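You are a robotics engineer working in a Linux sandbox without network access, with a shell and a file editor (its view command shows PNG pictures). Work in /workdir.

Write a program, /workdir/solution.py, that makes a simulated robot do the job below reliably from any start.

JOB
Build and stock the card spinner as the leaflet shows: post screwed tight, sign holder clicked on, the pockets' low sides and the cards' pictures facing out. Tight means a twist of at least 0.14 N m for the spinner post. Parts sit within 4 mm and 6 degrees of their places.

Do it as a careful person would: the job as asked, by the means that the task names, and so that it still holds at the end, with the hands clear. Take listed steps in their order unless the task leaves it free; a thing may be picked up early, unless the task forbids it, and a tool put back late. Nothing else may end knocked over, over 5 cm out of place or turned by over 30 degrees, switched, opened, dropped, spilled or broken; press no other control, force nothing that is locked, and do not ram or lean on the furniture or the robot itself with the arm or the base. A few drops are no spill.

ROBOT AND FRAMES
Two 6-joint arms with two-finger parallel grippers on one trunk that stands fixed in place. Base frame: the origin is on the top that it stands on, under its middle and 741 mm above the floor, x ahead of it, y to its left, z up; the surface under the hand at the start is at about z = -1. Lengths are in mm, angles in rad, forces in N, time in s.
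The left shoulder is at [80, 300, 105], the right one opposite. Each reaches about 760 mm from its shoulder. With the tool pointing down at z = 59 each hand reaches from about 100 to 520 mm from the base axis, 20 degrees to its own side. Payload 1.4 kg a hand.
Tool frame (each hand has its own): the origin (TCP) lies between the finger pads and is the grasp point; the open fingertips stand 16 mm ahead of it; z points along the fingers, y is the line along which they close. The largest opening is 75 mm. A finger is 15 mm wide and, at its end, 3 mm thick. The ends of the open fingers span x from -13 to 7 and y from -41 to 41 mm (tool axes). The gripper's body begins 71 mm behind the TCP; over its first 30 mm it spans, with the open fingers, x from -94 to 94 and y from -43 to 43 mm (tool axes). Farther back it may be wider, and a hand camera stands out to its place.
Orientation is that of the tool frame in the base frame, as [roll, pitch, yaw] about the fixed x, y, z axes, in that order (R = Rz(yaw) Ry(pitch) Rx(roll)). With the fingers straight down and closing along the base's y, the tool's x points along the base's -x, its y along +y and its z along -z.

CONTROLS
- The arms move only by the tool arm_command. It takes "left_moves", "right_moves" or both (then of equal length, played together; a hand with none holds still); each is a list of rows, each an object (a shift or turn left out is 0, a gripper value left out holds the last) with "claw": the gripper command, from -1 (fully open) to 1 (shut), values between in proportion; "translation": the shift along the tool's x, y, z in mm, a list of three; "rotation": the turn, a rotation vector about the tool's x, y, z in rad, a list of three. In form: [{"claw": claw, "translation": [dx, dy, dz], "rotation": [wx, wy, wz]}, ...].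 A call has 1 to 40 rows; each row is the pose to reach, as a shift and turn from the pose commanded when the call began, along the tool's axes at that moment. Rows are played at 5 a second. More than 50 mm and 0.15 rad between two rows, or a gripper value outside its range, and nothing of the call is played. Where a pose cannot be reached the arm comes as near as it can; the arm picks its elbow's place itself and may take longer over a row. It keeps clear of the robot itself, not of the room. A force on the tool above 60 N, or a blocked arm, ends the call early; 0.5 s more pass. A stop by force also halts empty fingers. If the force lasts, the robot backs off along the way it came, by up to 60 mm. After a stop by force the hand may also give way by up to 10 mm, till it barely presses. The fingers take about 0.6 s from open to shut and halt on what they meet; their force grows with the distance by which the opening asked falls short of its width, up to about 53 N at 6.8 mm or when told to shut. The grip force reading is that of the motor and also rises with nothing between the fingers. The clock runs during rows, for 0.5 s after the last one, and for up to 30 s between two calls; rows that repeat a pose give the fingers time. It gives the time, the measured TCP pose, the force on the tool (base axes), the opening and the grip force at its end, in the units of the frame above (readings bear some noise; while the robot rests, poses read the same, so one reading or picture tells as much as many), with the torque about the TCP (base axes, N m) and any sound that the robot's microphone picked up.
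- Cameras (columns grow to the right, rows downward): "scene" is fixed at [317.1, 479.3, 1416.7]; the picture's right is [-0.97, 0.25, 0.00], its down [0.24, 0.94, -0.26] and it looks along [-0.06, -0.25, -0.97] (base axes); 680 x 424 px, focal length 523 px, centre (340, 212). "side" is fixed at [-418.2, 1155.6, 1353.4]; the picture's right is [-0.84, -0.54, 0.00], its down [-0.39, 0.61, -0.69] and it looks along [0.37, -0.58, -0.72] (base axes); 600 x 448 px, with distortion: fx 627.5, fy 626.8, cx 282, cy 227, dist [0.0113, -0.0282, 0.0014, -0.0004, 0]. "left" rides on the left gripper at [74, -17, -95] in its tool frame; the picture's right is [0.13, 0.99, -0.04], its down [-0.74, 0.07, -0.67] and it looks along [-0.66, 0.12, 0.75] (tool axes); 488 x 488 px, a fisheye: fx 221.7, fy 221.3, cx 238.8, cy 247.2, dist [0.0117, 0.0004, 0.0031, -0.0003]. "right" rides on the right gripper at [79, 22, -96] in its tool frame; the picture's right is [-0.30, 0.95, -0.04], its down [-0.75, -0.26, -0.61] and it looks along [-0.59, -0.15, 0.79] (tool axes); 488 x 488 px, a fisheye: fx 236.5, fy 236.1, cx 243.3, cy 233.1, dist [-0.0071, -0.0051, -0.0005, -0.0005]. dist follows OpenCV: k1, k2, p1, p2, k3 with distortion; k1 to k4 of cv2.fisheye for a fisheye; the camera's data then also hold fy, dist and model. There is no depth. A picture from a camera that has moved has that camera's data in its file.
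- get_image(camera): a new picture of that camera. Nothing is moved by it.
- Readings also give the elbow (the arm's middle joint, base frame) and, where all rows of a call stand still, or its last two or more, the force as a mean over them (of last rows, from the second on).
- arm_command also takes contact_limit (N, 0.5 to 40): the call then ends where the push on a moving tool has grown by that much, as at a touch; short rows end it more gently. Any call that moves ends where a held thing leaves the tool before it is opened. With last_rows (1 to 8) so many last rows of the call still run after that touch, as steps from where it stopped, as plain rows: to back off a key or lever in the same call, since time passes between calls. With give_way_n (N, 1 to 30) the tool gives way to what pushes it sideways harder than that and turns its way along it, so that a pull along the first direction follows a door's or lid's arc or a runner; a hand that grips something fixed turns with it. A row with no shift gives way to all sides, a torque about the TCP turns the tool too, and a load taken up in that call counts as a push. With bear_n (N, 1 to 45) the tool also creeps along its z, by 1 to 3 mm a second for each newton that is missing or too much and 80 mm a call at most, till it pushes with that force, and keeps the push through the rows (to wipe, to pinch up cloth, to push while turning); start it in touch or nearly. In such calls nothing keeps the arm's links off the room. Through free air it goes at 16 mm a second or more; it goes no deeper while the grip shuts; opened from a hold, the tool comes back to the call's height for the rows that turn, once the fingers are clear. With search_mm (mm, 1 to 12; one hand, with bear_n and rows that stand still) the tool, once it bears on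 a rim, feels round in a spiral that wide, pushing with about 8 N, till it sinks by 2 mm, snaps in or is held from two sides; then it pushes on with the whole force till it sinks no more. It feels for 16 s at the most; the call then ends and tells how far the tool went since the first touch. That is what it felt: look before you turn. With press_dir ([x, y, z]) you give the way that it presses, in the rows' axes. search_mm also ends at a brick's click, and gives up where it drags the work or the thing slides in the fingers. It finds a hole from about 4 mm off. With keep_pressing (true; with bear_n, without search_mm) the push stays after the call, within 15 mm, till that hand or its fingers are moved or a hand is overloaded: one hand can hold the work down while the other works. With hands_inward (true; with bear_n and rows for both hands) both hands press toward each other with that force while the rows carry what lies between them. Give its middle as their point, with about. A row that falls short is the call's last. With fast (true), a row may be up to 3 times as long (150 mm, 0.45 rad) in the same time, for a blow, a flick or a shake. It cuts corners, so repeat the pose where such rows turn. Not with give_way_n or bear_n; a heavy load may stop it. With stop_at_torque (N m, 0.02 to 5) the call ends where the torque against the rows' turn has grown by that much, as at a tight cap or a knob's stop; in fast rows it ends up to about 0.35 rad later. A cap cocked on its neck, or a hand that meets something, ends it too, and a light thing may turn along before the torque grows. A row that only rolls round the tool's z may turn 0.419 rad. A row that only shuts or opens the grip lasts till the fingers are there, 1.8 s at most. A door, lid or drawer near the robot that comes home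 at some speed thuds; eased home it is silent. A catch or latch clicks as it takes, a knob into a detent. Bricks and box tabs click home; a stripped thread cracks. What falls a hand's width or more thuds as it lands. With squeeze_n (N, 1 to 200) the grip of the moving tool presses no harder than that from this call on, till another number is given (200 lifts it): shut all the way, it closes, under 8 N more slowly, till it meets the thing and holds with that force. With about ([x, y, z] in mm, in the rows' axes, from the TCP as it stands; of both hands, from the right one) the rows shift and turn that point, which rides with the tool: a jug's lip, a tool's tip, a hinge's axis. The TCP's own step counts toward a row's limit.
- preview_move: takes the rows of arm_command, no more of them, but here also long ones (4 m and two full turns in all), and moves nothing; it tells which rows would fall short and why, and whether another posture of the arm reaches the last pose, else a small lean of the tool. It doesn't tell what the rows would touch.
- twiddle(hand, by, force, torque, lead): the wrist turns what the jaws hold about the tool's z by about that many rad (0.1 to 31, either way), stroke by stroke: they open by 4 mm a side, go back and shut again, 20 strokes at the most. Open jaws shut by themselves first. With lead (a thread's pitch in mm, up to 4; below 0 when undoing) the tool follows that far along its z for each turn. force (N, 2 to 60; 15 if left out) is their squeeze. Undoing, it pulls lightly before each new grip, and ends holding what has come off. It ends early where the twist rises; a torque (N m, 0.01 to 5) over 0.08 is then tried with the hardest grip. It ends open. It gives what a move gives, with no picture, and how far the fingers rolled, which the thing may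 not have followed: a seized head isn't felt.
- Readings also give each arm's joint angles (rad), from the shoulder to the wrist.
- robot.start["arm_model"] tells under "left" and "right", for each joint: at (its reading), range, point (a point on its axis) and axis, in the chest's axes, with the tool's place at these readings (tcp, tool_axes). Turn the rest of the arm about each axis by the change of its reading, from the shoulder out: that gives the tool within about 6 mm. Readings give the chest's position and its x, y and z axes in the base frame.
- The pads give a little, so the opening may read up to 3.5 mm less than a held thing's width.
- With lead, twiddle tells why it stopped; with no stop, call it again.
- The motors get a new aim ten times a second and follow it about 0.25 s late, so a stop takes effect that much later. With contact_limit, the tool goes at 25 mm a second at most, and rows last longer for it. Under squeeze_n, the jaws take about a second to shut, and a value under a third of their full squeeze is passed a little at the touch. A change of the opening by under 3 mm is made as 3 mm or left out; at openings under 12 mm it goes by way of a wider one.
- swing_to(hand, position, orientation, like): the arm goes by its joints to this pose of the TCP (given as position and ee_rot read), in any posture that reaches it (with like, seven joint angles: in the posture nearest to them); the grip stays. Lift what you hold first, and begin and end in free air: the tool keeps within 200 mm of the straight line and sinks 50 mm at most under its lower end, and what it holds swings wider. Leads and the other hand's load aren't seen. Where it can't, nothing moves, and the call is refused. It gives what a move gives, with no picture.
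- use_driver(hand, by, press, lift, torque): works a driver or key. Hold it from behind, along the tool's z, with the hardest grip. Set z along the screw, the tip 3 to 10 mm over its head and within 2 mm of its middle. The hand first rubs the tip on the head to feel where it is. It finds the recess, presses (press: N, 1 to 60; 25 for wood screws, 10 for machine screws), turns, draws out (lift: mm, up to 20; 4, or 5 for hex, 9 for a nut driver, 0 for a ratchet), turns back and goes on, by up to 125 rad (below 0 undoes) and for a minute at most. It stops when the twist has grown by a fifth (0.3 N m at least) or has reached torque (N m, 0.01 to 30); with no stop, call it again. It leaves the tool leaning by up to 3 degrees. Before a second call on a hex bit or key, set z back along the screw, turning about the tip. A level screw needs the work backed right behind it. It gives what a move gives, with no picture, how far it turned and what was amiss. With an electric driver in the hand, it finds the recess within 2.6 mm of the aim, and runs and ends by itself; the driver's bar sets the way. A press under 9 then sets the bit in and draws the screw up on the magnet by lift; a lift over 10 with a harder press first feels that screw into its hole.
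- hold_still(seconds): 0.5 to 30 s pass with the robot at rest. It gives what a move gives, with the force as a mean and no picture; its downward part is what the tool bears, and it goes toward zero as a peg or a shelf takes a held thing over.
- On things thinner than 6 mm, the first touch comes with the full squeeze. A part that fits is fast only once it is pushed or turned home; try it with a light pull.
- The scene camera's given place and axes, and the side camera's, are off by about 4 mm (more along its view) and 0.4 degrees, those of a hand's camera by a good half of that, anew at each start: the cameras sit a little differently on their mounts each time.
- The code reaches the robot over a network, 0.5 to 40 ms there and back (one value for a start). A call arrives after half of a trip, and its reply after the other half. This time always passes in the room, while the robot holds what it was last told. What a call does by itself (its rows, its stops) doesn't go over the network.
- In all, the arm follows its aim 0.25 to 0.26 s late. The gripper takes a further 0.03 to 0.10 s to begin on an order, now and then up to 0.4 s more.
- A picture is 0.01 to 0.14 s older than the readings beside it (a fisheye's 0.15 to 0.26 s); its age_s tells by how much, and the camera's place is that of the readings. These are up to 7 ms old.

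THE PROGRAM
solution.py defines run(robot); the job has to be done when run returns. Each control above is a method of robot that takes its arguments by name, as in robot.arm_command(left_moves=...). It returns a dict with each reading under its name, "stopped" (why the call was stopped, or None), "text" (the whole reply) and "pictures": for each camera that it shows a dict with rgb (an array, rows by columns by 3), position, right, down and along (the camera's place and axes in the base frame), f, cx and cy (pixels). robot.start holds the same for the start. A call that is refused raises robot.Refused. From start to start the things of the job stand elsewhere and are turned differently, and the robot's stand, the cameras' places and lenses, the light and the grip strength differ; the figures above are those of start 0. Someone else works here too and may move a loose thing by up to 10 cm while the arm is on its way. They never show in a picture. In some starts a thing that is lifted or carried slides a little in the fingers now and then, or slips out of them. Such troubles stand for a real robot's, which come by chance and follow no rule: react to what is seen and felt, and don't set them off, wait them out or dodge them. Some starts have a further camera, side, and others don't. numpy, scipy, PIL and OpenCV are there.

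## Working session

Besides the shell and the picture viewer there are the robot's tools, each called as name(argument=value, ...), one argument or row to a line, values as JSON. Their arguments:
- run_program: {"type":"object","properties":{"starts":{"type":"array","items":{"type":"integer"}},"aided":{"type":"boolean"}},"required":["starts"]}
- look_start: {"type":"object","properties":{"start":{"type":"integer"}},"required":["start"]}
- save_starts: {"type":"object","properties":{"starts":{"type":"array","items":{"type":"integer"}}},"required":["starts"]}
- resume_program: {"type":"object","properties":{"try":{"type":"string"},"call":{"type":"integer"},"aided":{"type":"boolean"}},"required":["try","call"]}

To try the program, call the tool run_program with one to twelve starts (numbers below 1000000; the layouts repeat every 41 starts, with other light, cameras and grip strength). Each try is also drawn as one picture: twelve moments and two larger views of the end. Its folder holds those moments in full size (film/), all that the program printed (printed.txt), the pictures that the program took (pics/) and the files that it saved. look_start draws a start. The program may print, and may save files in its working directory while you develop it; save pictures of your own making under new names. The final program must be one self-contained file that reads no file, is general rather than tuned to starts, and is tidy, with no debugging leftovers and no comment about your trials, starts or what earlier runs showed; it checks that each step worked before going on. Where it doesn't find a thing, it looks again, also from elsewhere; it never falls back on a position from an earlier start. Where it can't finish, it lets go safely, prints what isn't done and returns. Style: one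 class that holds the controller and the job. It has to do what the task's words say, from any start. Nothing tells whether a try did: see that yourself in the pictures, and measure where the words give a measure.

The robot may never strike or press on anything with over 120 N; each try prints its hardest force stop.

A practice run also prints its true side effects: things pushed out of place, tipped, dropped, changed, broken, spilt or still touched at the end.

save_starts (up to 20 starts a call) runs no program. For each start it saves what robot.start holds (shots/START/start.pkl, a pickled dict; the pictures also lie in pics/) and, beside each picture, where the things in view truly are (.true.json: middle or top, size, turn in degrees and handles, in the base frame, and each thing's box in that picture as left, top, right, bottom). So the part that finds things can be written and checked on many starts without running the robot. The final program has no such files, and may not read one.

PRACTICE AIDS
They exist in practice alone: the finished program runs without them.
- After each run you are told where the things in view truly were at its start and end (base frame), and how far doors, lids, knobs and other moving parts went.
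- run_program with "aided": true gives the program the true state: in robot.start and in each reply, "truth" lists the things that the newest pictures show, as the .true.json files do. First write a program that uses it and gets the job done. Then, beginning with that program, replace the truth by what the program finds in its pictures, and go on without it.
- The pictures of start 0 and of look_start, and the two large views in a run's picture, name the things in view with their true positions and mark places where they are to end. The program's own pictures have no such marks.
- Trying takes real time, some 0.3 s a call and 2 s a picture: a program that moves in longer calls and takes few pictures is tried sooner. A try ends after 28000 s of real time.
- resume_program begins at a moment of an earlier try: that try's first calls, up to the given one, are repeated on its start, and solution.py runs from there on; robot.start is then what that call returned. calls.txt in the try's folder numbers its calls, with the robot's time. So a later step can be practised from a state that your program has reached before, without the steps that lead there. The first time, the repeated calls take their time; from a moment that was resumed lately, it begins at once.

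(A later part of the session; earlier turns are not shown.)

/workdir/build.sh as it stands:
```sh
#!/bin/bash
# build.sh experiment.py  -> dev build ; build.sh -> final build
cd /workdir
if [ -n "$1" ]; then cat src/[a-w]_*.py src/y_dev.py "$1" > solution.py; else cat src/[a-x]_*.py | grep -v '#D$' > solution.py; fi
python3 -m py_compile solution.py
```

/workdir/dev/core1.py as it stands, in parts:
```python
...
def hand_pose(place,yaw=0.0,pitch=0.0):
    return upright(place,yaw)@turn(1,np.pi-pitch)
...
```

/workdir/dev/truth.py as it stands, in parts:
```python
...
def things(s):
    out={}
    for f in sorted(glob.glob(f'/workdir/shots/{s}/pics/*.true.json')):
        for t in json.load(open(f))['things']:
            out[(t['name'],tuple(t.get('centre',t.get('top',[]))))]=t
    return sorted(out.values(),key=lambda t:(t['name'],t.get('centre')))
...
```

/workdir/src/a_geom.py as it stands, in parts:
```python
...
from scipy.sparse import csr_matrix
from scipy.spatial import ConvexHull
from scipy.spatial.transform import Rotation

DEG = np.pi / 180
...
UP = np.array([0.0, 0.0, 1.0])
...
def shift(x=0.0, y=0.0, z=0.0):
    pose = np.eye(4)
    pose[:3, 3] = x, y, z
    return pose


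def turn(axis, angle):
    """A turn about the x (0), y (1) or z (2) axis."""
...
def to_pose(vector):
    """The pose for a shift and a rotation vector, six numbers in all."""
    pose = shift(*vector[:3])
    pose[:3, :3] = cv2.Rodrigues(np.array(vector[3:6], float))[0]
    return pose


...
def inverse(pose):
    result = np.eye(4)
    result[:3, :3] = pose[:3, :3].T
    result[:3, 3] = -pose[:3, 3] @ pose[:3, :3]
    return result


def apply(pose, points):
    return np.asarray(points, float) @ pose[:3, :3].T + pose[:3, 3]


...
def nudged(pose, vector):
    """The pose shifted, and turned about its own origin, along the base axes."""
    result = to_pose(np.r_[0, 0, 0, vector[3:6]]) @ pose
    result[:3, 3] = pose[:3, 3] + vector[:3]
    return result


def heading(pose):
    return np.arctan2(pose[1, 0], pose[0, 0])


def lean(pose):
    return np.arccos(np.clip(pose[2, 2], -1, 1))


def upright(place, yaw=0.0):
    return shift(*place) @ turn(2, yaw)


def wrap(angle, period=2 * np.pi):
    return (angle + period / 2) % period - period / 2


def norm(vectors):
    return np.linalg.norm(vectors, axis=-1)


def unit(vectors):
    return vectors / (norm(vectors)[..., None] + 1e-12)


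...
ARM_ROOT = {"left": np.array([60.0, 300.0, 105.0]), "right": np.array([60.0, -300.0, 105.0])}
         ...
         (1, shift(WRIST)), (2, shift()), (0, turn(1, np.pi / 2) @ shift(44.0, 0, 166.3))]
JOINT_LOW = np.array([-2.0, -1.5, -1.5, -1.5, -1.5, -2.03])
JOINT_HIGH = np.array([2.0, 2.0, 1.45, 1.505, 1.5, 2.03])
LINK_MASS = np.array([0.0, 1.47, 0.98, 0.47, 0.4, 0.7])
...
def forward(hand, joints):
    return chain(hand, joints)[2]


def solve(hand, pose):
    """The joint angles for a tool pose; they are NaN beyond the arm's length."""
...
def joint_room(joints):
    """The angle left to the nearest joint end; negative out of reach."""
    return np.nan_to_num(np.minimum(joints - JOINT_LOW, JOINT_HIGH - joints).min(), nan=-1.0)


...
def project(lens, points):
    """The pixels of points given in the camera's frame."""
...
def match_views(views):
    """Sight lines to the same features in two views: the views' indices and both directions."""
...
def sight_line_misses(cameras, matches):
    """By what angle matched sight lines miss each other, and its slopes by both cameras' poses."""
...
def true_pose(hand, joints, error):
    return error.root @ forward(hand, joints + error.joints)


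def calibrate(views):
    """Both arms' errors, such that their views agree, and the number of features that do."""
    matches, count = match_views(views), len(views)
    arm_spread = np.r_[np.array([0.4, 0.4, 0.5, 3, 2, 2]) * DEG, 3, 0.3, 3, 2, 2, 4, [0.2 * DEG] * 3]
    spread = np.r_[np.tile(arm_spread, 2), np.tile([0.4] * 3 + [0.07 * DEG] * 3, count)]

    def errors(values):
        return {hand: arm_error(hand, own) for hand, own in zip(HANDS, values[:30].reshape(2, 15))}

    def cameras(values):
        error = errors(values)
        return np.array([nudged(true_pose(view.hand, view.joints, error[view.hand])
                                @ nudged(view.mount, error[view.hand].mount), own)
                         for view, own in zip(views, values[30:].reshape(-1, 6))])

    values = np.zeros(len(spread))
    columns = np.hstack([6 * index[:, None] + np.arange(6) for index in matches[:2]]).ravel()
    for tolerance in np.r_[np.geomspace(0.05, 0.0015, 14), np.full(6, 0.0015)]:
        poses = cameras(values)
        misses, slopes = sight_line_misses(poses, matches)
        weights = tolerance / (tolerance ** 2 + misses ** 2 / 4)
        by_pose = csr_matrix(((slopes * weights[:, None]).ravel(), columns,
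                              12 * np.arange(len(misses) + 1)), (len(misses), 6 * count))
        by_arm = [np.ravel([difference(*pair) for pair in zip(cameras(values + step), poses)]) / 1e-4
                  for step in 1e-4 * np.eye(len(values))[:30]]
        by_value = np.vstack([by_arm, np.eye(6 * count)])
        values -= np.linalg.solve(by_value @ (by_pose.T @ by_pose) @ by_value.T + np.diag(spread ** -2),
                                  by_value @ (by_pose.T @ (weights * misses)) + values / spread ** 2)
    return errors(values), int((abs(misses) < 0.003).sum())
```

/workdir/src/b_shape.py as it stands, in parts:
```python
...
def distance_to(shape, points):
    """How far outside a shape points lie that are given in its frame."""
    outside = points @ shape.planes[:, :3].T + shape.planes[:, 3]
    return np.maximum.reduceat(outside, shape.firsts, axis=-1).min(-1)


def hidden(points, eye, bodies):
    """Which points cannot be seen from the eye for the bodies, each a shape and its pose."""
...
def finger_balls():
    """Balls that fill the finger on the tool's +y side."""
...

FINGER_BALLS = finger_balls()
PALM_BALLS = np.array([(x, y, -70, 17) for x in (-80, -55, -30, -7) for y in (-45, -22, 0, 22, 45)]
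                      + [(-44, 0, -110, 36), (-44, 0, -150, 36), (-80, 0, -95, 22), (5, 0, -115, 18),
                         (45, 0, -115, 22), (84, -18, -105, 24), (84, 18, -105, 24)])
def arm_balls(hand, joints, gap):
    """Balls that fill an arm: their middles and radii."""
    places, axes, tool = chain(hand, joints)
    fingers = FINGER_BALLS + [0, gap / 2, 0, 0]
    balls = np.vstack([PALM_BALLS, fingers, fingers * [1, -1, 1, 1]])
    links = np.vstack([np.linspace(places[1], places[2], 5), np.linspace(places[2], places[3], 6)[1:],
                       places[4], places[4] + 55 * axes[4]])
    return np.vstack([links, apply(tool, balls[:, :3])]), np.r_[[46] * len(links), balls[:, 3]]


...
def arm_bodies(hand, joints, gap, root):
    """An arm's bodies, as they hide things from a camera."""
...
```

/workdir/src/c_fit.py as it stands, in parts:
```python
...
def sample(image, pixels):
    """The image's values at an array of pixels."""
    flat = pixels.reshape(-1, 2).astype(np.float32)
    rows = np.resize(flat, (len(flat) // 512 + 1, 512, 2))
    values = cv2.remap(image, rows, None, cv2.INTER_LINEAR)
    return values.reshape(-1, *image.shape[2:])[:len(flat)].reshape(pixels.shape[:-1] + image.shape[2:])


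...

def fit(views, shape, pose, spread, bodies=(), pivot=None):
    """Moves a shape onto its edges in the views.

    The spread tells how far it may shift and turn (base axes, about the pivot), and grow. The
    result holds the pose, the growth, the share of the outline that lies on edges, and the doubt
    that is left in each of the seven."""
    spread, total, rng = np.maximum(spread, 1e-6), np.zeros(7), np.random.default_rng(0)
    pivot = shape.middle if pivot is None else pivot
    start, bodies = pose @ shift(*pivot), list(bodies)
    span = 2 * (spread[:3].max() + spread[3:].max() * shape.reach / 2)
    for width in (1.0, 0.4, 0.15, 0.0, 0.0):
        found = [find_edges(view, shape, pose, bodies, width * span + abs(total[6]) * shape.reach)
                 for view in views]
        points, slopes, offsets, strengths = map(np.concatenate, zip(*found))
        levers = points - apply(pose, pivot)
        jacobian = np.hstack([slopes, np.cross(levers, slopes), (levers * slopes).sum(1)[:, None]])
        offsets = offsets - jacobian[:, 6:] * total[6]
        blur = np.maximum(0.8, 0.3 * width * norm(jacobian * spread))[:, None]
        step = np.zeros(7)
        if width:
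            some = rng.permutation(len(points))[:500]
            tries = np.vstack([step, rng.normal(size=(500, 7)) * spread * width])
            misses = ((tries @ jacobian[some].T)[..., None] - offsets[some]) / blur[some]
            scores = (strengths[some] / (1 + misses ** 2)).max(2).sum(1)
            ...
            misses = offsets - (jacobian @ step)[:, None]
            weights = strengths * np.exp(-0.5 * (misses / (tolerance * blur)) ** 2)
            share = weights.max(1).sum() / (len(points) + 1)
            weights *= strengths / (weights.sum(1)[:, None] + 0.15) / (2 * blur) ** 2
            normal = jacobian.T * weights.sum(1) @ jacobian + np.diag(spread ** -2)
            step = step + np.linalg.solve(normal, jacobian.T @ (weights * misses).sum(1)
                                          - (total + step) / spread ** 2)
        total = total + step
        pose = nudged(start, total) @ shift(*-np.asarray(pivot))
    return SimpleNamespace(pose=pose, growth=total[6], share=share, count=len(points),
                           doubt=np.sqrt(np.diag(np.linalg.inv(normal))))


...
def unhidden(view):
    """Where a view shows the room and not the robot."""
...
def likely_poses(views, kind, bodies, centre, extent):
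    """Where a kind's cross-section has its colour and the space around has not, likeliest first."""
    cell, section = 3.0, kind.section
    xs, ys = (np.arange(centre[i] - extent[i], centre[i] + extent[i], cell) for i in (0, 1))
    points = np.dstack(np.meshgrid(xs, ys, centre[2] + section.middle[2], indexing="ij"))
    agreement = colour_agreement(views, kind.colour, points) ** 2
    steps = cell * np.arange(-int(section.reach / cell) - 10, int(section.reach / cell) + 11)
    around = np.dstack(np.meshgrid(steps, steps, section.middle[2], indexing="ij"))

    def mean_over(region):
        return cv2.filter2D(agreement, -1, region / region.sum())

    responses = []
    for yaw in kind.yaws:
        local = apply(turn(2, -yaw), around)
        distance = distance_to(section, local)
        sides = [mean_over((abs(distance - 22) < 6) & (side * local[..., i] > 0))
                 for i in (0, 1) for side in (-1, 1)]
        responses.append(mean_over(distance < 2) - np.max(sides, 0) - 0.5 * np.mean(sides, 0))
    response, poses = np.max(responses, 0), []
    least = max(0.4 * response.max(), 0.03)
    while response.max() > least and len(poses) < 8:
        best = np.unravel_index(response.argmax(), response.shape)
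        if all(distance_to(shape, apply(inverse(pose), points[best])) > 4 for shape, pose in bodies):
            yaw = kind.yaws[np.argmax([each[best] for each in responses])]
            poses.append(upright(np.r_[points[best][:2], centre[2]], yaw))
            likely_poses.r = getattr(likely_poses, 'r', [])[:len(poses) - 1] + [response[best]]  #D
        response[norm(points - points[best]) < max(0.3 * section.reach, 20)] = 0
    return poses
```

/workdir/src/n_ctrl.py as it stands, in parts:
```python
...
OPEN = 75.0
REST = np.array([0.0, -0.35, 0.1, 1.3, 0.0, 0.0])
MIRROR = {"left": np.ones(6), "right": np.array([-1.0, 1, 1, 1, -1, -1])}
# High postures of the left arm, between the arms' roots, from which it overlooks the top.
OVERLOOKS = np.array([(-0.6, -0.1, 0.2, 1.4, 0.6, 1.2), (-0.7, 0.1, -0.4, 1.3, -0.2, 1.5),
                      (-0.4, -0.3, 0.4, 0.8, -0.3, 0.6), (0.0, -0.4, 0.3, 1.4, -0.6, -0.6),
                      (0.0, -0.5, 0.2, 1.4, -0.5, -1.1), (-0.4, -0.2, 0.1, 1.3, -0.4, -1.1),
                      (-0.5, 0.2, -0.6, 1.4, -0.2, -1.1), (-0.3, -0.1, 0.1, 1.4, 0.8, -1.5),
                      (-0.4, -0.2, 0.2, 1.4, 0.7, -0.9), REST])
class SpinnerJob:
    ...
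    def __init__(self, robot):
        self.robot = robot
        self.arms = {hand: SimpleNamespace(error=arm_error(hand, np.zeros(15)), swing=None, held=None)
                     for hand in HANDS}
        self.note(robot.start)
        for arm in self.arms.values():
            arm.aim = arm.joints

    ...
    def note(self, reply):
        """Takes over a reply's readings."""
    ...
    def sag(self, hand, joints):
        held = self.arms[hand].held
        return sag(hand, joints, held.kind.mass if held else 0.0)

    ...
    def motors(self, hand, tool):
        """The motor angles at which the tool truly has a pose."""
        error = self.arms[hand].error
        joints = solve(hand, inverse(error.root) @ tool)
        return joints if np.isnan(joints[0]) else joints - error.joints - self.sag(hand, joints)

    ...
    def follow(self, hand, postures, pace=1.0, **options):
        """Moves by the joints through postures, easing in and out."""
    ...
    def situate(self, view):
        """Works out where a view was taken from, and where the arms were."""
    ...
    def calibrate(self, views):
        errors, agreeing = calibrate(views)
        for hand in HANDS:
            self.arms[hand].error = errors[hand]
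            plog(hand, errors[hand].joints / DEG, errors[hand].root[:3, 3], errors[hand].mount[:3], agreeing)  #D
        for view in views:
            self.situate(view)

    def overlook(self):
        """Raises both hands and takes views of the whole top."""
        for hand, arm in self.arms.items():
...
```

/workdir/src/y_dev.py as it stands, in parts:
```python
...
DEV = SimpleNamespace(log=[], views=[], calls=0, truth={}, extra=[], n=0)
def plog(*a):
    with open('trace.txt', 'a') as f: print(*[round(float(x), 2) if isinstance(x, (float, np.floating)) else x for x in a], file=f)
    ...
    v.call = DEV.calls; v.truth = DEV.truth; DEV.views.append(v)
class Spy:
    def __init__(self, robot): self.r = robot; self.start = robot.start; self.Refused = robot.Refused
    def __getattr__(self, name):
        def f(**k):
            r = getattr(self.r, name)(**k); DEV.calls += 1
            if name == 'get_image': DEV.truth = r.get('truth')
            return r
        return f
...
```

```bash
cd /workdir && python3 - <<'E'
s=open('src/c_fit.py').read()
s=s.replace("len(poses) < 8","len(poses) < 4")
s=s.replace('''            poses.append(upright(np.r_[points[best][:2], centre[2]], yaw))
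            likely_poses.r = getattr(likely_poses, 'r', [])[:len(poses) - 1] + [response[best]]  #D
''','''            poses.append((upright(np.r_[points[best][:2], centre[2]], yaw), response[best]))
''')
s=s.replace('"""Where a kind\'s cross-section has its colour and the space around has not, likeliest first."""','"""Poses where a kind\'s section has its colour and the space around has not, and how clearly."""')
s=s.replace("def fit(views, shape, pose, spread, bodies=(), pivot=None):","def fit(views, shape, pose, spread, bodies=(), pivot=None):")
a=s.index('    The spread tells');b=s.index("    span = 2 *")
s=s[:a]+'''    The spread tells how far it may shift and turn, in the frame of the pivot (its own, if none is
    given), and grow. The result holds the pose, the growth, the share of the outline that lies on
    edges, and the doubt that is left in each of the seven."""
    spread, total, rng = np.maximum(spread, 1e-6), np.zeros(7), np.random.default_rng(0)
    start, bodies = pose if pivot is None else pivot, list(bodies)
    axes, local = start[:3, :3], inverse(start) @ pose
'''+s[b:]
s=s.replace("        levers = points - apply(pose, pivot)\n","        levers, slopes = (points - apply(start, total[:3])) @ axes, slopes @ axes\n")
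s=s.replace("        pose = nudged(start, total) @ shift(*-np.asarray(pivot))\n","        pose = start @ to_pose(total) @ local\n")
s=s.replace("count=len(points),","count=len(points), change=total,")
s+='''

def point_cloud(views, matches):
    """Places of the room that matched features agree on."""
    i, j, here, there = matches
    cameras = np.array([view.pose for view in views])
    a, b = (np.einsum("nij,nj->ni", cameras[k, :3, :3], ways) for k, ways in ((i, here), (j, there)))
    normal, between = np.cross(a, b), cameras[j, :3, 3] - cameras[i, :3, 3]
    depths = (np.cross(between, b) * normal).sum(1) / (norm(normal) ** 2 + 1e-9)
    good = (abs(sight_line_misses(cameras, matches)[0]) < 0.004) & (norm(normal) > 0.15) & (depths > 80)
    for index, view in enumerate(views):
        good[i == index] &= sample(unhidden(view), project(view.lens, here[i == index])) > 0.5
    points = (cameras[i, :3, 3] + depths[:, None] * a)[good]
    return points[KDTree(points).query(points, k=[4])[0][:, 0] < 8]
'''
open('src/c_fit.py','w').write(s)
s=open('src/a_geom.py').read()
s=s.replace("import ConvexHull","import ConvexHull, KDTree")
s=s.replace('''def calibrate(views):
    """Both arms' errors, such that their views agree, and the number of features that do."""
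    matches, count = match_views(views), len(views)
''','''def calibrate(views, matches):
    """Both arms' errors, such that their views agree."""
    count = len(views)
''').replace("return errors(values), int((abs(misses) < 0.003).sum())","return errors(values)")
s=s.replace('''def wrap(''','''def hand_pose(place, yaw, pitch):
    """A tool pose whose fingers point down, and by the pitch toward the yaw's direction."""
    return upright(place, yaw) @ turn(1, np.pi - pitch)


def wrap(''')
s=s.replace("JOINT_LOW = np.array([-2.0, -1.5, -1.5, -1.5, -1.5, -2.03])","JOINT_LOW = np.array([-2.0, -1.3, -1.3, -1.5, -1.35, -2.04])").replace("1.45, 1.505, 1.5, 2.03])","1.45, 1.52, 1.35, 2.04])")
open('src/a_geom.py','w').write(s)
s=open('src/n_ctrl.py').read()
s=s.replace('''        errors, agreeing = calibrate(views)
''','''        """Finds the arms' errors from views, and the places of the room that these show."""
        matches = match_views(views)
        errors = calibrate(views, matches)
''').replace(", agreeing)  #D",", len(matches[0]))  #D").replace('''            self.situate(view)

''','''            self.situate(view)
        return point_cloud(views, matches)

''')
s=s.replace('''        self.note(robot.start)
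''','''        self.size, self.floor, self.things = 0.94, -5.0, []
        self.kinds, self.rng = kit(self.size), np.random.default_rng(0)
        self.note(robot.start)
''')
s=s.replace("swing=None, held=None)","swing=None, held=None,\n                                           bias=np.zeros(3))")
open('src/n_ctrl.py','w').write(s)
E
cat > src/o_plan.py <<'E'

    # ------------------------------------------------------------------------ keeping clear

    def bodies(self, *but):
        return [(thing.kind.shape, thing.pose) for thing in self.things
                if not any(thing is other for other in but)]

    def balls(self, hand, joints, gap):
        error = self.arms[hand].error
        middles, radii = arm_balls(hand, joints + error.joints + self.sag(hand, joints), gap)
        return apply(error.root, middles), radii

    def clearance(self, hand, joints, gap=None, load=None, touching=()):
        """The least distance from an arm, and a load (a thing and its pose in the tool's frame), to
        all else. The fingers and the load may meet the things that they are touching."""
        arm, other = self.arms[hand], OTHER[hand]
        middles, radii = self.balls(hand, joints, arm.gap if gap is None else gap)
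        thing, in_hand = load or (arm.held, arm.held and arm.in_hand)
        if thing:
            pose = true_pose(hand, joints + self.sag(hand, joints), arm.error) @ in_hand
            points = apply(pose, thing.kind.shape.edges[::3, :3])
            middles, radii = np.vstack([middles, points]), np.r_[radii, np.zeros(len(points))]
        index = np.arange(len(radii))
        bulky, outer = index < LINK_BALLS + len(PALM_BALLS), index >= LINK_BALLS
        local = apply(inverse(self.zone.pose), middles[2:])[:, :2]
        others, their_radii = self.balls(other, self.arms[other].aim, OPEN)
        own = np.vstack([middles[:4], ARM_ROOT[hand] - 30 * UP, ARM_ROOT[hand] - 70 * UP])
        gaps = [middles[:, 2] - radii - self.floor - np.where(bulky, 25, -25),
                np.minimum(local - self.zone.low, self.zone.high - local).min(1) - radii[2:],
                norm(middles[:, :2]) - radii - 75,
                self.clutter.query(middles, distance_upper_bound=100)[0] - radii - 14,
                (cdist(middles, others) - their_radii).min(1) - radii - 30,
                cdist(middles[outer], own).min(1) - radii[outer] - 58]
        for each in self.things:
            shape, local = each.kind.shape, apply(inverse(each.pose), middles)
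            near = norm(local - shape.middle) < shape.reach + radii + 30
            if any(each is touched for touched in touching):
                near &= bulky
            if each is not thing and near.any():
                gaps.append(distance_to(shape, local[near]) - radii[near])
        self.why = int(np.argmin([each.min() for each in gaps]))  #D
        return min(each.min() for each in gaps)

    def route(self, hand, goal):
        """Postures by which an arm gets to a goal, clear of everything."""
        start = self.arms[hand].aim
        ends = [(forward(hand, joints)[:3, 3], self.clearance(hand, joints)) for joints in (start, goal)]

        def clear(a, b, margin):
            count = int(abs(a - b).max() / 0.025) + 2
            for joints in self.rng.permutation(np.linspace(a, b, count)):
                place = forward(hand, joints)[:3, 3]
                need = min([margin] + [min(room, 6) - 2 + norm(place - end) / 10 for end, room in ends])
                if self.clearance(hand, joints) < need:
                    return False
            return True

        def escapes(joints):
            pose = forward(hand, joints)
            ways = [shift(z=up) @ pose @ shift(z=-back) for up, back in ((40, 0), (0, 50), (60, 40), (120, 0))]
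            ways = [np.minimum(solve(hand, way), JOINT_HIGH) for way in ways]
            ways += [joints - [0, lift, bend, 0, 0, 0] for lift, bend in ((0.15, 0.1), (0.3, 0), (0.3, 0.25))]
            ways += [np.r_[joints[0], PARKED[1:4], joints[4:]], np.r_[joints[0], PARKED[1:]]]
            ways += list(joints + self.rng.normal(size=(8, 6)) * 0.2 - [0, 0.2, 0, 0, 0, 0])
            return [way for way in ways if joint_room(way) >= 0]

        for margin in (25, 15, 7):
            if clear(start, goal, margin):
                return [goal]
            outs, ins = ([end] + [way for way in escapes(end) if clear(end, way, margin)]
                         for end in (start, goal))
            pairs = sorted(itertools.product(outs, ins),
                           key=lambda pair: norm(np.diff([start, *pair, goal], axis=0)).sum())
            for out, back in pairs:
                if clear(out, back, margin):
                    return [way for way in (out, back) if way is not start and way is not goal] + [goal]
        return None

    def travel(self, hand, goal, gap=None):
        """Goes to a posture by a clear route; tells whether it got there."""
        arm, postures = self.arms[hand], self.route(hand, goal)
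        plog('route', hand, postures and len(postures), goal)  #D
        arm.bias = np.zeros(3)
        return bool(postures) and self.follow(hand, postures, 0.7 if arm.held else 1.0, gap=gap)

    def park(self, hand):
        """Takes an arm up and out of the way."""
        if norm(self.arms[hand].aim - PARKED) > 0.05:
            self.travel(hand, PARKED)

    # ------------------------------------------------------------------------ finding the parts

    def viewpoints(self, hand, points, distance, bodies, avoid=(), height=0.8):
        """Postures from which a hand's camera sees points, the best first: near the distance and
        the height (an angle), and from other directions than the eyes to avoid."""
        target, mount, options = np.mean(points, 0), self.arms[hand].mount, []
        lows, highs = (0.8, -np.pi, 0.2, -0.6, -0.2, -0.9), (2.4, np.pi, 1.45, 0.6, 0.25, 0.9)
        for far, yaw, rise, pan, tilt, roll in self.rng.uniform(lows, highs, (2500, 6)):
            look = hand_pose(target, yaw, np.pi / 2 - rise) @ shift(z=-far * distance)
            tool = look @ turn(2, roll) @ turn(0, 0.6 * pan) @ turn(1, 0.22 + tilt) @ shift(*-mount[:3, 3])
            joints = self.motors(hand, tool)
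            if joint_room(joints) > 0.02:
                apart = min([1.1] + [norm(unit(eye - target) + look[:3, 2]) for eye in avoid])
                options.append((abs(np.log(far)) + 0.5 * abs(rise - height) - apart, joints, look[:3, 3]))
        other = self.arms[OTHER[hand]]
        bodies = bodies + arm_bodies(OTHER[hand], other.joints + other.error.joints, other.gap,
                                     other.error.root)
        options = [(cost + 2 * hidden(points, eye, bodies).mean(), joints)
                   for cost, joints, eye in sorted(options, key=lambda option: option[0])[:250]]
        for _, joints in sorted(options, key=lambda option: option[0]):
            if self.clearance(hand, joints, OPEN) > 30:
                yield joints

    def view_of(self, hand, points, distance, bodies=(), avoid=(), height=0.8):
        """Moves a hand's camera to see points; gives a list of one view, or of none."""
        for joints in itertools.islice(self.viewpoints(hand, points, distance, list(bodies), avoid, height), 3):
            if self.travel(hand, joints, OPEN):
                return [self.look(hand)]
        return []

    def views_around(self, hand, place, count, distance=230):
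        views = []
        for _ in range(count):
            views += self.view_of(hand, place[None], distance, avoid=[view.pose[:3, 3] for view in views])
        return views

    def nearer_hand(self, place):
        return min(HANDS, key=lambda hand: norm(place - ARM_ROOT[hand]))

    def seek(self, name, views, bodies, centre=(300, 0), extent=(330, 820), growth=0.0):
        """The fit of the likeliest thing of a kind in the views, if there is one."""
        kind, best, best_score = self.kinds[name], None, 0.17
        spread = [3, 3, 5, 0, 0, 0.08 * (len(kind.yaws) * len(kind.turns) > 1), growth]
        for pose, response in likely_poses(views, kind, bodies, np.r_[centre, self.floor + 4], extent):
            for angle in kind.turns:
                found = fit(views, kind.shape, pose @ turn(2, angle), spread, bodies)
                if found.share * np.sqrt(response) > best_score and found.share > 0.3:
                    best, best_score = found, found.share * np.sqrt(response)
        plog('seek', name, best and (best.pose[:3, 3], round(heading(best.pose) / DEG), round(float(best.share), 2)), best_score)  #D
        return best

    def discover(self, name, views, **options):
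        """Adds the thing of a kind that the views show; takes further views if they show none."""
        for attempt in range(3):
            found = self.seek(name, views, self.bodies(), **options)
            if found:
                self.resize(found.growth)
                return self.add(name, found.pose)
            for hand in HANDS:
                for posture in OVERLOOKS[attempt::3]:
                    self.follow(hand, [REST, (0.7 * posture + 0.3 * REST) * MIRROR[hand]])
                    views.append(self.look(hand))
                self.follow(hand, [REST])
        raise RuntimeError(f"the {name} was not found")

    def add(self, name, pose, on=None):
        self.things.append(SimpleNamespace(kind=self.kinds[name], pose=pose, on=on))
        return self.things[-1]

    def resize(self, growth):
        if abs(growth) > 1e-4:
            self.size *= 1 + growth
            self.kinds = kit(self.size)
            for thing in self.things:
                thing.kind = self.kinds[thing.kind.name]

    def relocate(self, thing, pose):
        """Gives a thing a new pose; what sits on it goes along."""
        for other in self.things:
            if other.on is thing:
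                self.relocate(other, pose @ inverse(thing.pose) @ other.pose)
        thing.pose = pose

    def measure(self, thing, views, spread, poses=None, pivot=None):
        """The best fit of a thing in the nearest views, starting from its pose or from several."""
        views = sorted(views, key=lambda view: norm(view.pose[:3, 3] - thing.pose[:3, 3]))[:14]
        found = [fit(views, thing.kind.shape, pose, spread, self.bodies(thing), pivot)
                 for pose in poses or [thing.pose]]
        dev_fit(self, thing, views, spread, found, pivot)  #D
        return max(found, key=lambda each: each.share)

    def mark_bounds(self, cloud):
        """Notes the clutter around the parts, and the zone that the arms keep to, clear of walls."""
        cloud = cloud[cloud[:, 2] > self.floor + 28]
        for shape, pose in self.bodies():
            cloud = cloud[distance_to(shape, apply(inverse(pose), cloud)) > 22]
        self.clutter = KDTree(cloud)
        back = inverse(self.rack.pose)
        corners = np.vstack([apply(back @ pose, shape.corners) for shape, pose in self.bodies()])[:, :2]
        arms = np.vstack([apply(back, self.balls(hand, joints, OPEN)[0][:LINK_BALLS])
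                          for hand in HANDS for joints in (REST, PARKED)])[:, :2]
        self.zone = SimpleNamespace(pose=self.rack.pose,
                                    low=np.minimum(corners.min(0) - [400, 290], arms.min(0) - 95),
                                    high=np.maximum(corners.max(0) + [200, 290], arms.max(0) + 95))

    def survey(self):
        """Calibrates the arms and finds all the parts, first from afar and then from near by."""
        views = self.overlook()
        cloud = self.calibrate(views)
        self.turntable = self.discover("turntable", views, growth=0.04)
        self.foot = self.discover("foot", views)
        self.floor = self.foot.pose[2, 3]
        self.rack = self.discover("full rack", views)
        self.post = self.discover("post", views)
        self.mark_bounds(cloud)
        sights = [self.post.pose[:3, 3], self.foot.pose[:3, 3], apply(self.rack.pose, [0, CARD_ROW / 2, 0])]
        self.floor += 70    # till the low parts are known too
        for hand in HANDS:
            for place in sights:
                far = norm(place - ARM_ROOT[hand])
                count = 3 if hand == self.nearer_hand(place) else 2 if far < 650 else 1
                views += self.views_around(hand, place + 40 * UP, count)
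            self.park(hand)
        cloud = self.calibrate(views)
        self.resize(self.measure(self.turntable, views, [3, 3, 3, 0, 0, 0.02, 0.01]).growth)
        for thing in self.things:
            thing.pose = self.measure(thing, views, [3, 3, 3, 0, 0, 0.02, 0]).pose
        self.floor = self.foot.pose[2, 3]
        self.holder, self.bearing, self.sign = (self.discover(name, views)
                                                for name in ("holder", "bearing", "sign"))
        self.take_stock(views)
        self.mark_bounds(cloud)

    def take_stock(self, views):
        """Measures each pocket and card in the rack, and which way it faces."""
        self.rack.kind = self.kinds["rack"]
        self.pockets, self.cards = (
            [self.add(name, self.rack.pose @ shift(*self.size * np.array([x, y, RACK])), self.rack)
             for x in RACK_PLACES] for name, y in (("pocket", 0), ("card", CARD_ROW)))
        for card in self.cards * 2:
            stand = upright(card.pose[:3, 3], heading(self.rack.pose))
            leans = [stand @ turn(1, angle * DEG) for angle in (-4, 0, 4)]
            card.pose = self.measure(card, views, [1, 1, 0.3, 0, 0.02, 0.01, 0], leans).pose
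        for pocket in self.pockets:
            ways = [pocket.pose, pocket.pose @ turn(2, np.pi)]
            pocket.pose = self.measure(pocket, views, [0.7, 0.7, 0.3, 0, 0, 0.01, 0], ways).pose
        for card in self.cards:
            if heading(card.pose) ** 2 < 2: card.pose = card.pose @ turn(2, np.pi)
E
python3 - <<'E'
s=open('/workdir/src/n_ctrl.py').read()
s=s.replace("MIRROR = {",'PARKED = np.array([0.0, -0.55, -0.05, 1.4, 0.0, 0.0])\nOTHER = {"left": "right", "right": "left"}\nMIRROR = {')
open('/workdir/src/n_ctrl.py','w').write(s)
s=open('/workdir/src/b_shape.py').read()
s=s.replace("FINGER_BALLS = finger_balls()","LINK_BALLS = 12\nFINGER_BALLS = finger_balls()").replace("[46] * len(links)","[46] * LINK_BALLS")
open('/workdir/src/b_shape.py','w').write(s)
s=open('/workdir/src/a_geom.py').read()
s=s.replace("from scipy.spatial.transform","from scipy.spatial.distance import cdist\nfrom scipy.spatial.transform")
open('/workdir/src/a_geom.py','w').write(s)
s=open('/workdir/src/y_dev.py').read()
s=s.replace("class Spy:",'''TRUE_NAMES = {'foot': 'spinner foot', 'bearing': 'thrust bearing', 'turntable': 'spinner turntable', 'post': 'spinner post', 'holder': 'sign holder', 'sign': 'oval sign', 'pocket': 'card pocket', 'card': 'sleeved greeting'}
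def dev_err(kind, pose, truth=None):
    c = apply(pose, kind.shape.middle); T = [t for t in (truth or DEV.truth or []) if t['name'] == TRUE_NAMES.get(kind.name)]
    if not T: return ''
    t = min(T, key=lambda t: norm(c - t['centre']))
    y = {'pocket': 360, 'card': 360, 'sign': 180, 'turntable': 72}.get(kind.name)
    return 'err %s' % (c - t['centre']).round(1) + (' yaw %.0f' % wrap(heading(pose) / DEG + 90 - t['yaw'], y) if y else '') + ' tilt %.1f/%s' % (lean(pose) / DEG, t['tilt'])
def dev_fit(self, thing, views, spread, found, pivot):
    b = max(found, key=lambda f: f.share)
    plog('fit', len(DEV.extra), thing.kind.name, [v.call for v in views] if len(views) < 5 else len(views), 'share', np.array([f.share for f in found]), b.count, 'd', (b.change[:6] * [1, 1, 1, 57, 57, 57]).round(1), dev_err(thing.kind, b.pose, [t for v in views[:4] for t in v.truth or []]))
    DEV.extra.append(dict(name=thing.kind.name, calls=[v.call for v in views], spread=spread, pivot=pivot, start=thing.pose, pose=b.pose, size=self.size, others=[(t.kind.name, t.pose) for t in self.things if t is not thing]))
def dev_world(job):
    T = [t for v in DEV.views[-14:] for t in v.truth or []]
    for t in job.things: plog('  world', t.kind.name, t.pose[:3, 3].round(1), round(heading(t.pose) / DEG), dev_err(t.kind, t.pose, T))
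def dev_state(job, tag):
    plog('STATE', tag, DEV.calls)
    pickle.dump({k: v for k, v in vars(job).items() if k not in ('robot', 'reply')}, open('state_%s.pkl' % tag, 'wb'))
def dev_load(job, blob, calls):
    import base64, lzma
    vars(job).update(pickle.loads(lzma.decompress(base64.b64decode(blob)))); DEV.calls = calls
    job.kinds = kit(job.size)
    for t in job.things: t.kind = job.kinds[t.kind]
class Spy:''')
open('/workdir/src/y_dev.py','w').write(s)
E
cat > exp/e2.py <<'E'
def experiment(job):
    job.survey(); dev_world(job); plog('size', job.size, 'floor', job.floor, 'cloud', job.clutter.n); dev_state(job, 'survey')
E
./build.sh exp/e2.py
```

```text
(no output)
```

run_program(
  starts=[0],
  aided=true,
)

```text
start 0: the program ran to its end; ended at 60 s after 46 calls; force stops 0; side effects: none; picture: runs/010_start0/film.png
truly, at the start (base frame, mm): thrust bearing middle [223.0, 329.0, 13.0], turned -27.0 degrees; spinner turntable middle [300.0, 475.0, 27.0], turned 118.0 degrees; oval sign middle [396.0, 327.0, 40.0], turned 86.0 degrees; card pocket middle [241.0, -55.0, 42.0], turned 90.0 degrees; sleeved greeting middle [245.0, -168.0, 75.0], turned -90.0 degrees; card pocket middle [287.0, -55.0, 42.0], turned 90.0 degrees; sleeved greeting middle [291.0, -168.0, 75.0], turned -90.0 degrees; card pocket middle [334.0, -55.0, 42.0], turned 90.0 degrees; sleeved greeting middle [338.0, -168.0, 75.0], turned -90.0 degrees; card pocket middle [380.0, -55.0, 42.0], turned 89.0 degrees; sleeved greeting middle [384.0, -168.0, 75.0], turned -90.0 degrees; card pocket middle [427.0, -55.0, 42.0], turned 90.0 degrees; sleeved greeting middle [431.0, -168.0, 75.0], turned -90.0 degrees; spinner post middle [331.0, 315.0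, 66.0], turned 41.0 degrees; sign holder middle [279.0, 331.0, 22.0], turned 70.0 degrees; spinner foot middle [379.0, 178.0, 42.0], turned -99.0 degrees
truly, at the end (base frame, mm): thrust bearing middle [223.0, 329.0, 13.0], turned -27.0 degrees; spinner turntable middle [300.0, 475.0, 27.0], turned 118.0 degrees; oval sign middle [396.0, 327.0, 40.0], turned 86.0 degrees; card pocket middle [241.0, -55.0, 42.0], turned 90.0 degrees; sleeved greeting middle [245.0, -168.0, 75.0], turned -90.0 degrees; card pocket middle [287.0, -55.0, 42.0], turned 90.0 degrees; sleeved greeting middle [291.0, -168.0, 75.0], turned -90.0 degrees; card pocket middle [334.0, -55.0, 42.0], turned 90.0 degrees; sleeved greeting middle [338.0, -168.0, 75.0], turned -90.0 degrees; card pocket middle [380.0, -55.0, 42.0], turned 89.0 degrees; sleeved greeting middle [384.0, -168.0, 75.0], turned -90.0 degrees; card pocket middle [427.0, -55.0, 42.0], turned 90.0 degrees; sleeved greeting middle [431.0, -168.0, 75.0], turned -90.0 degrees; spinner post middle [331.0, 315.0, 66.0], turned 41.0 degrees; sign holder middle [279.0, 331.0, 22.0], turned 70.0 degrees; tea towel middle [317.0, -440.0, 20.0], its own corners [[330.0, -567.0, 0.0], [369.0, -425.0, 1.0], [284.0, -351.0, 0.0], [228.0, -516.0, 0.0]], 22% lying open
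```

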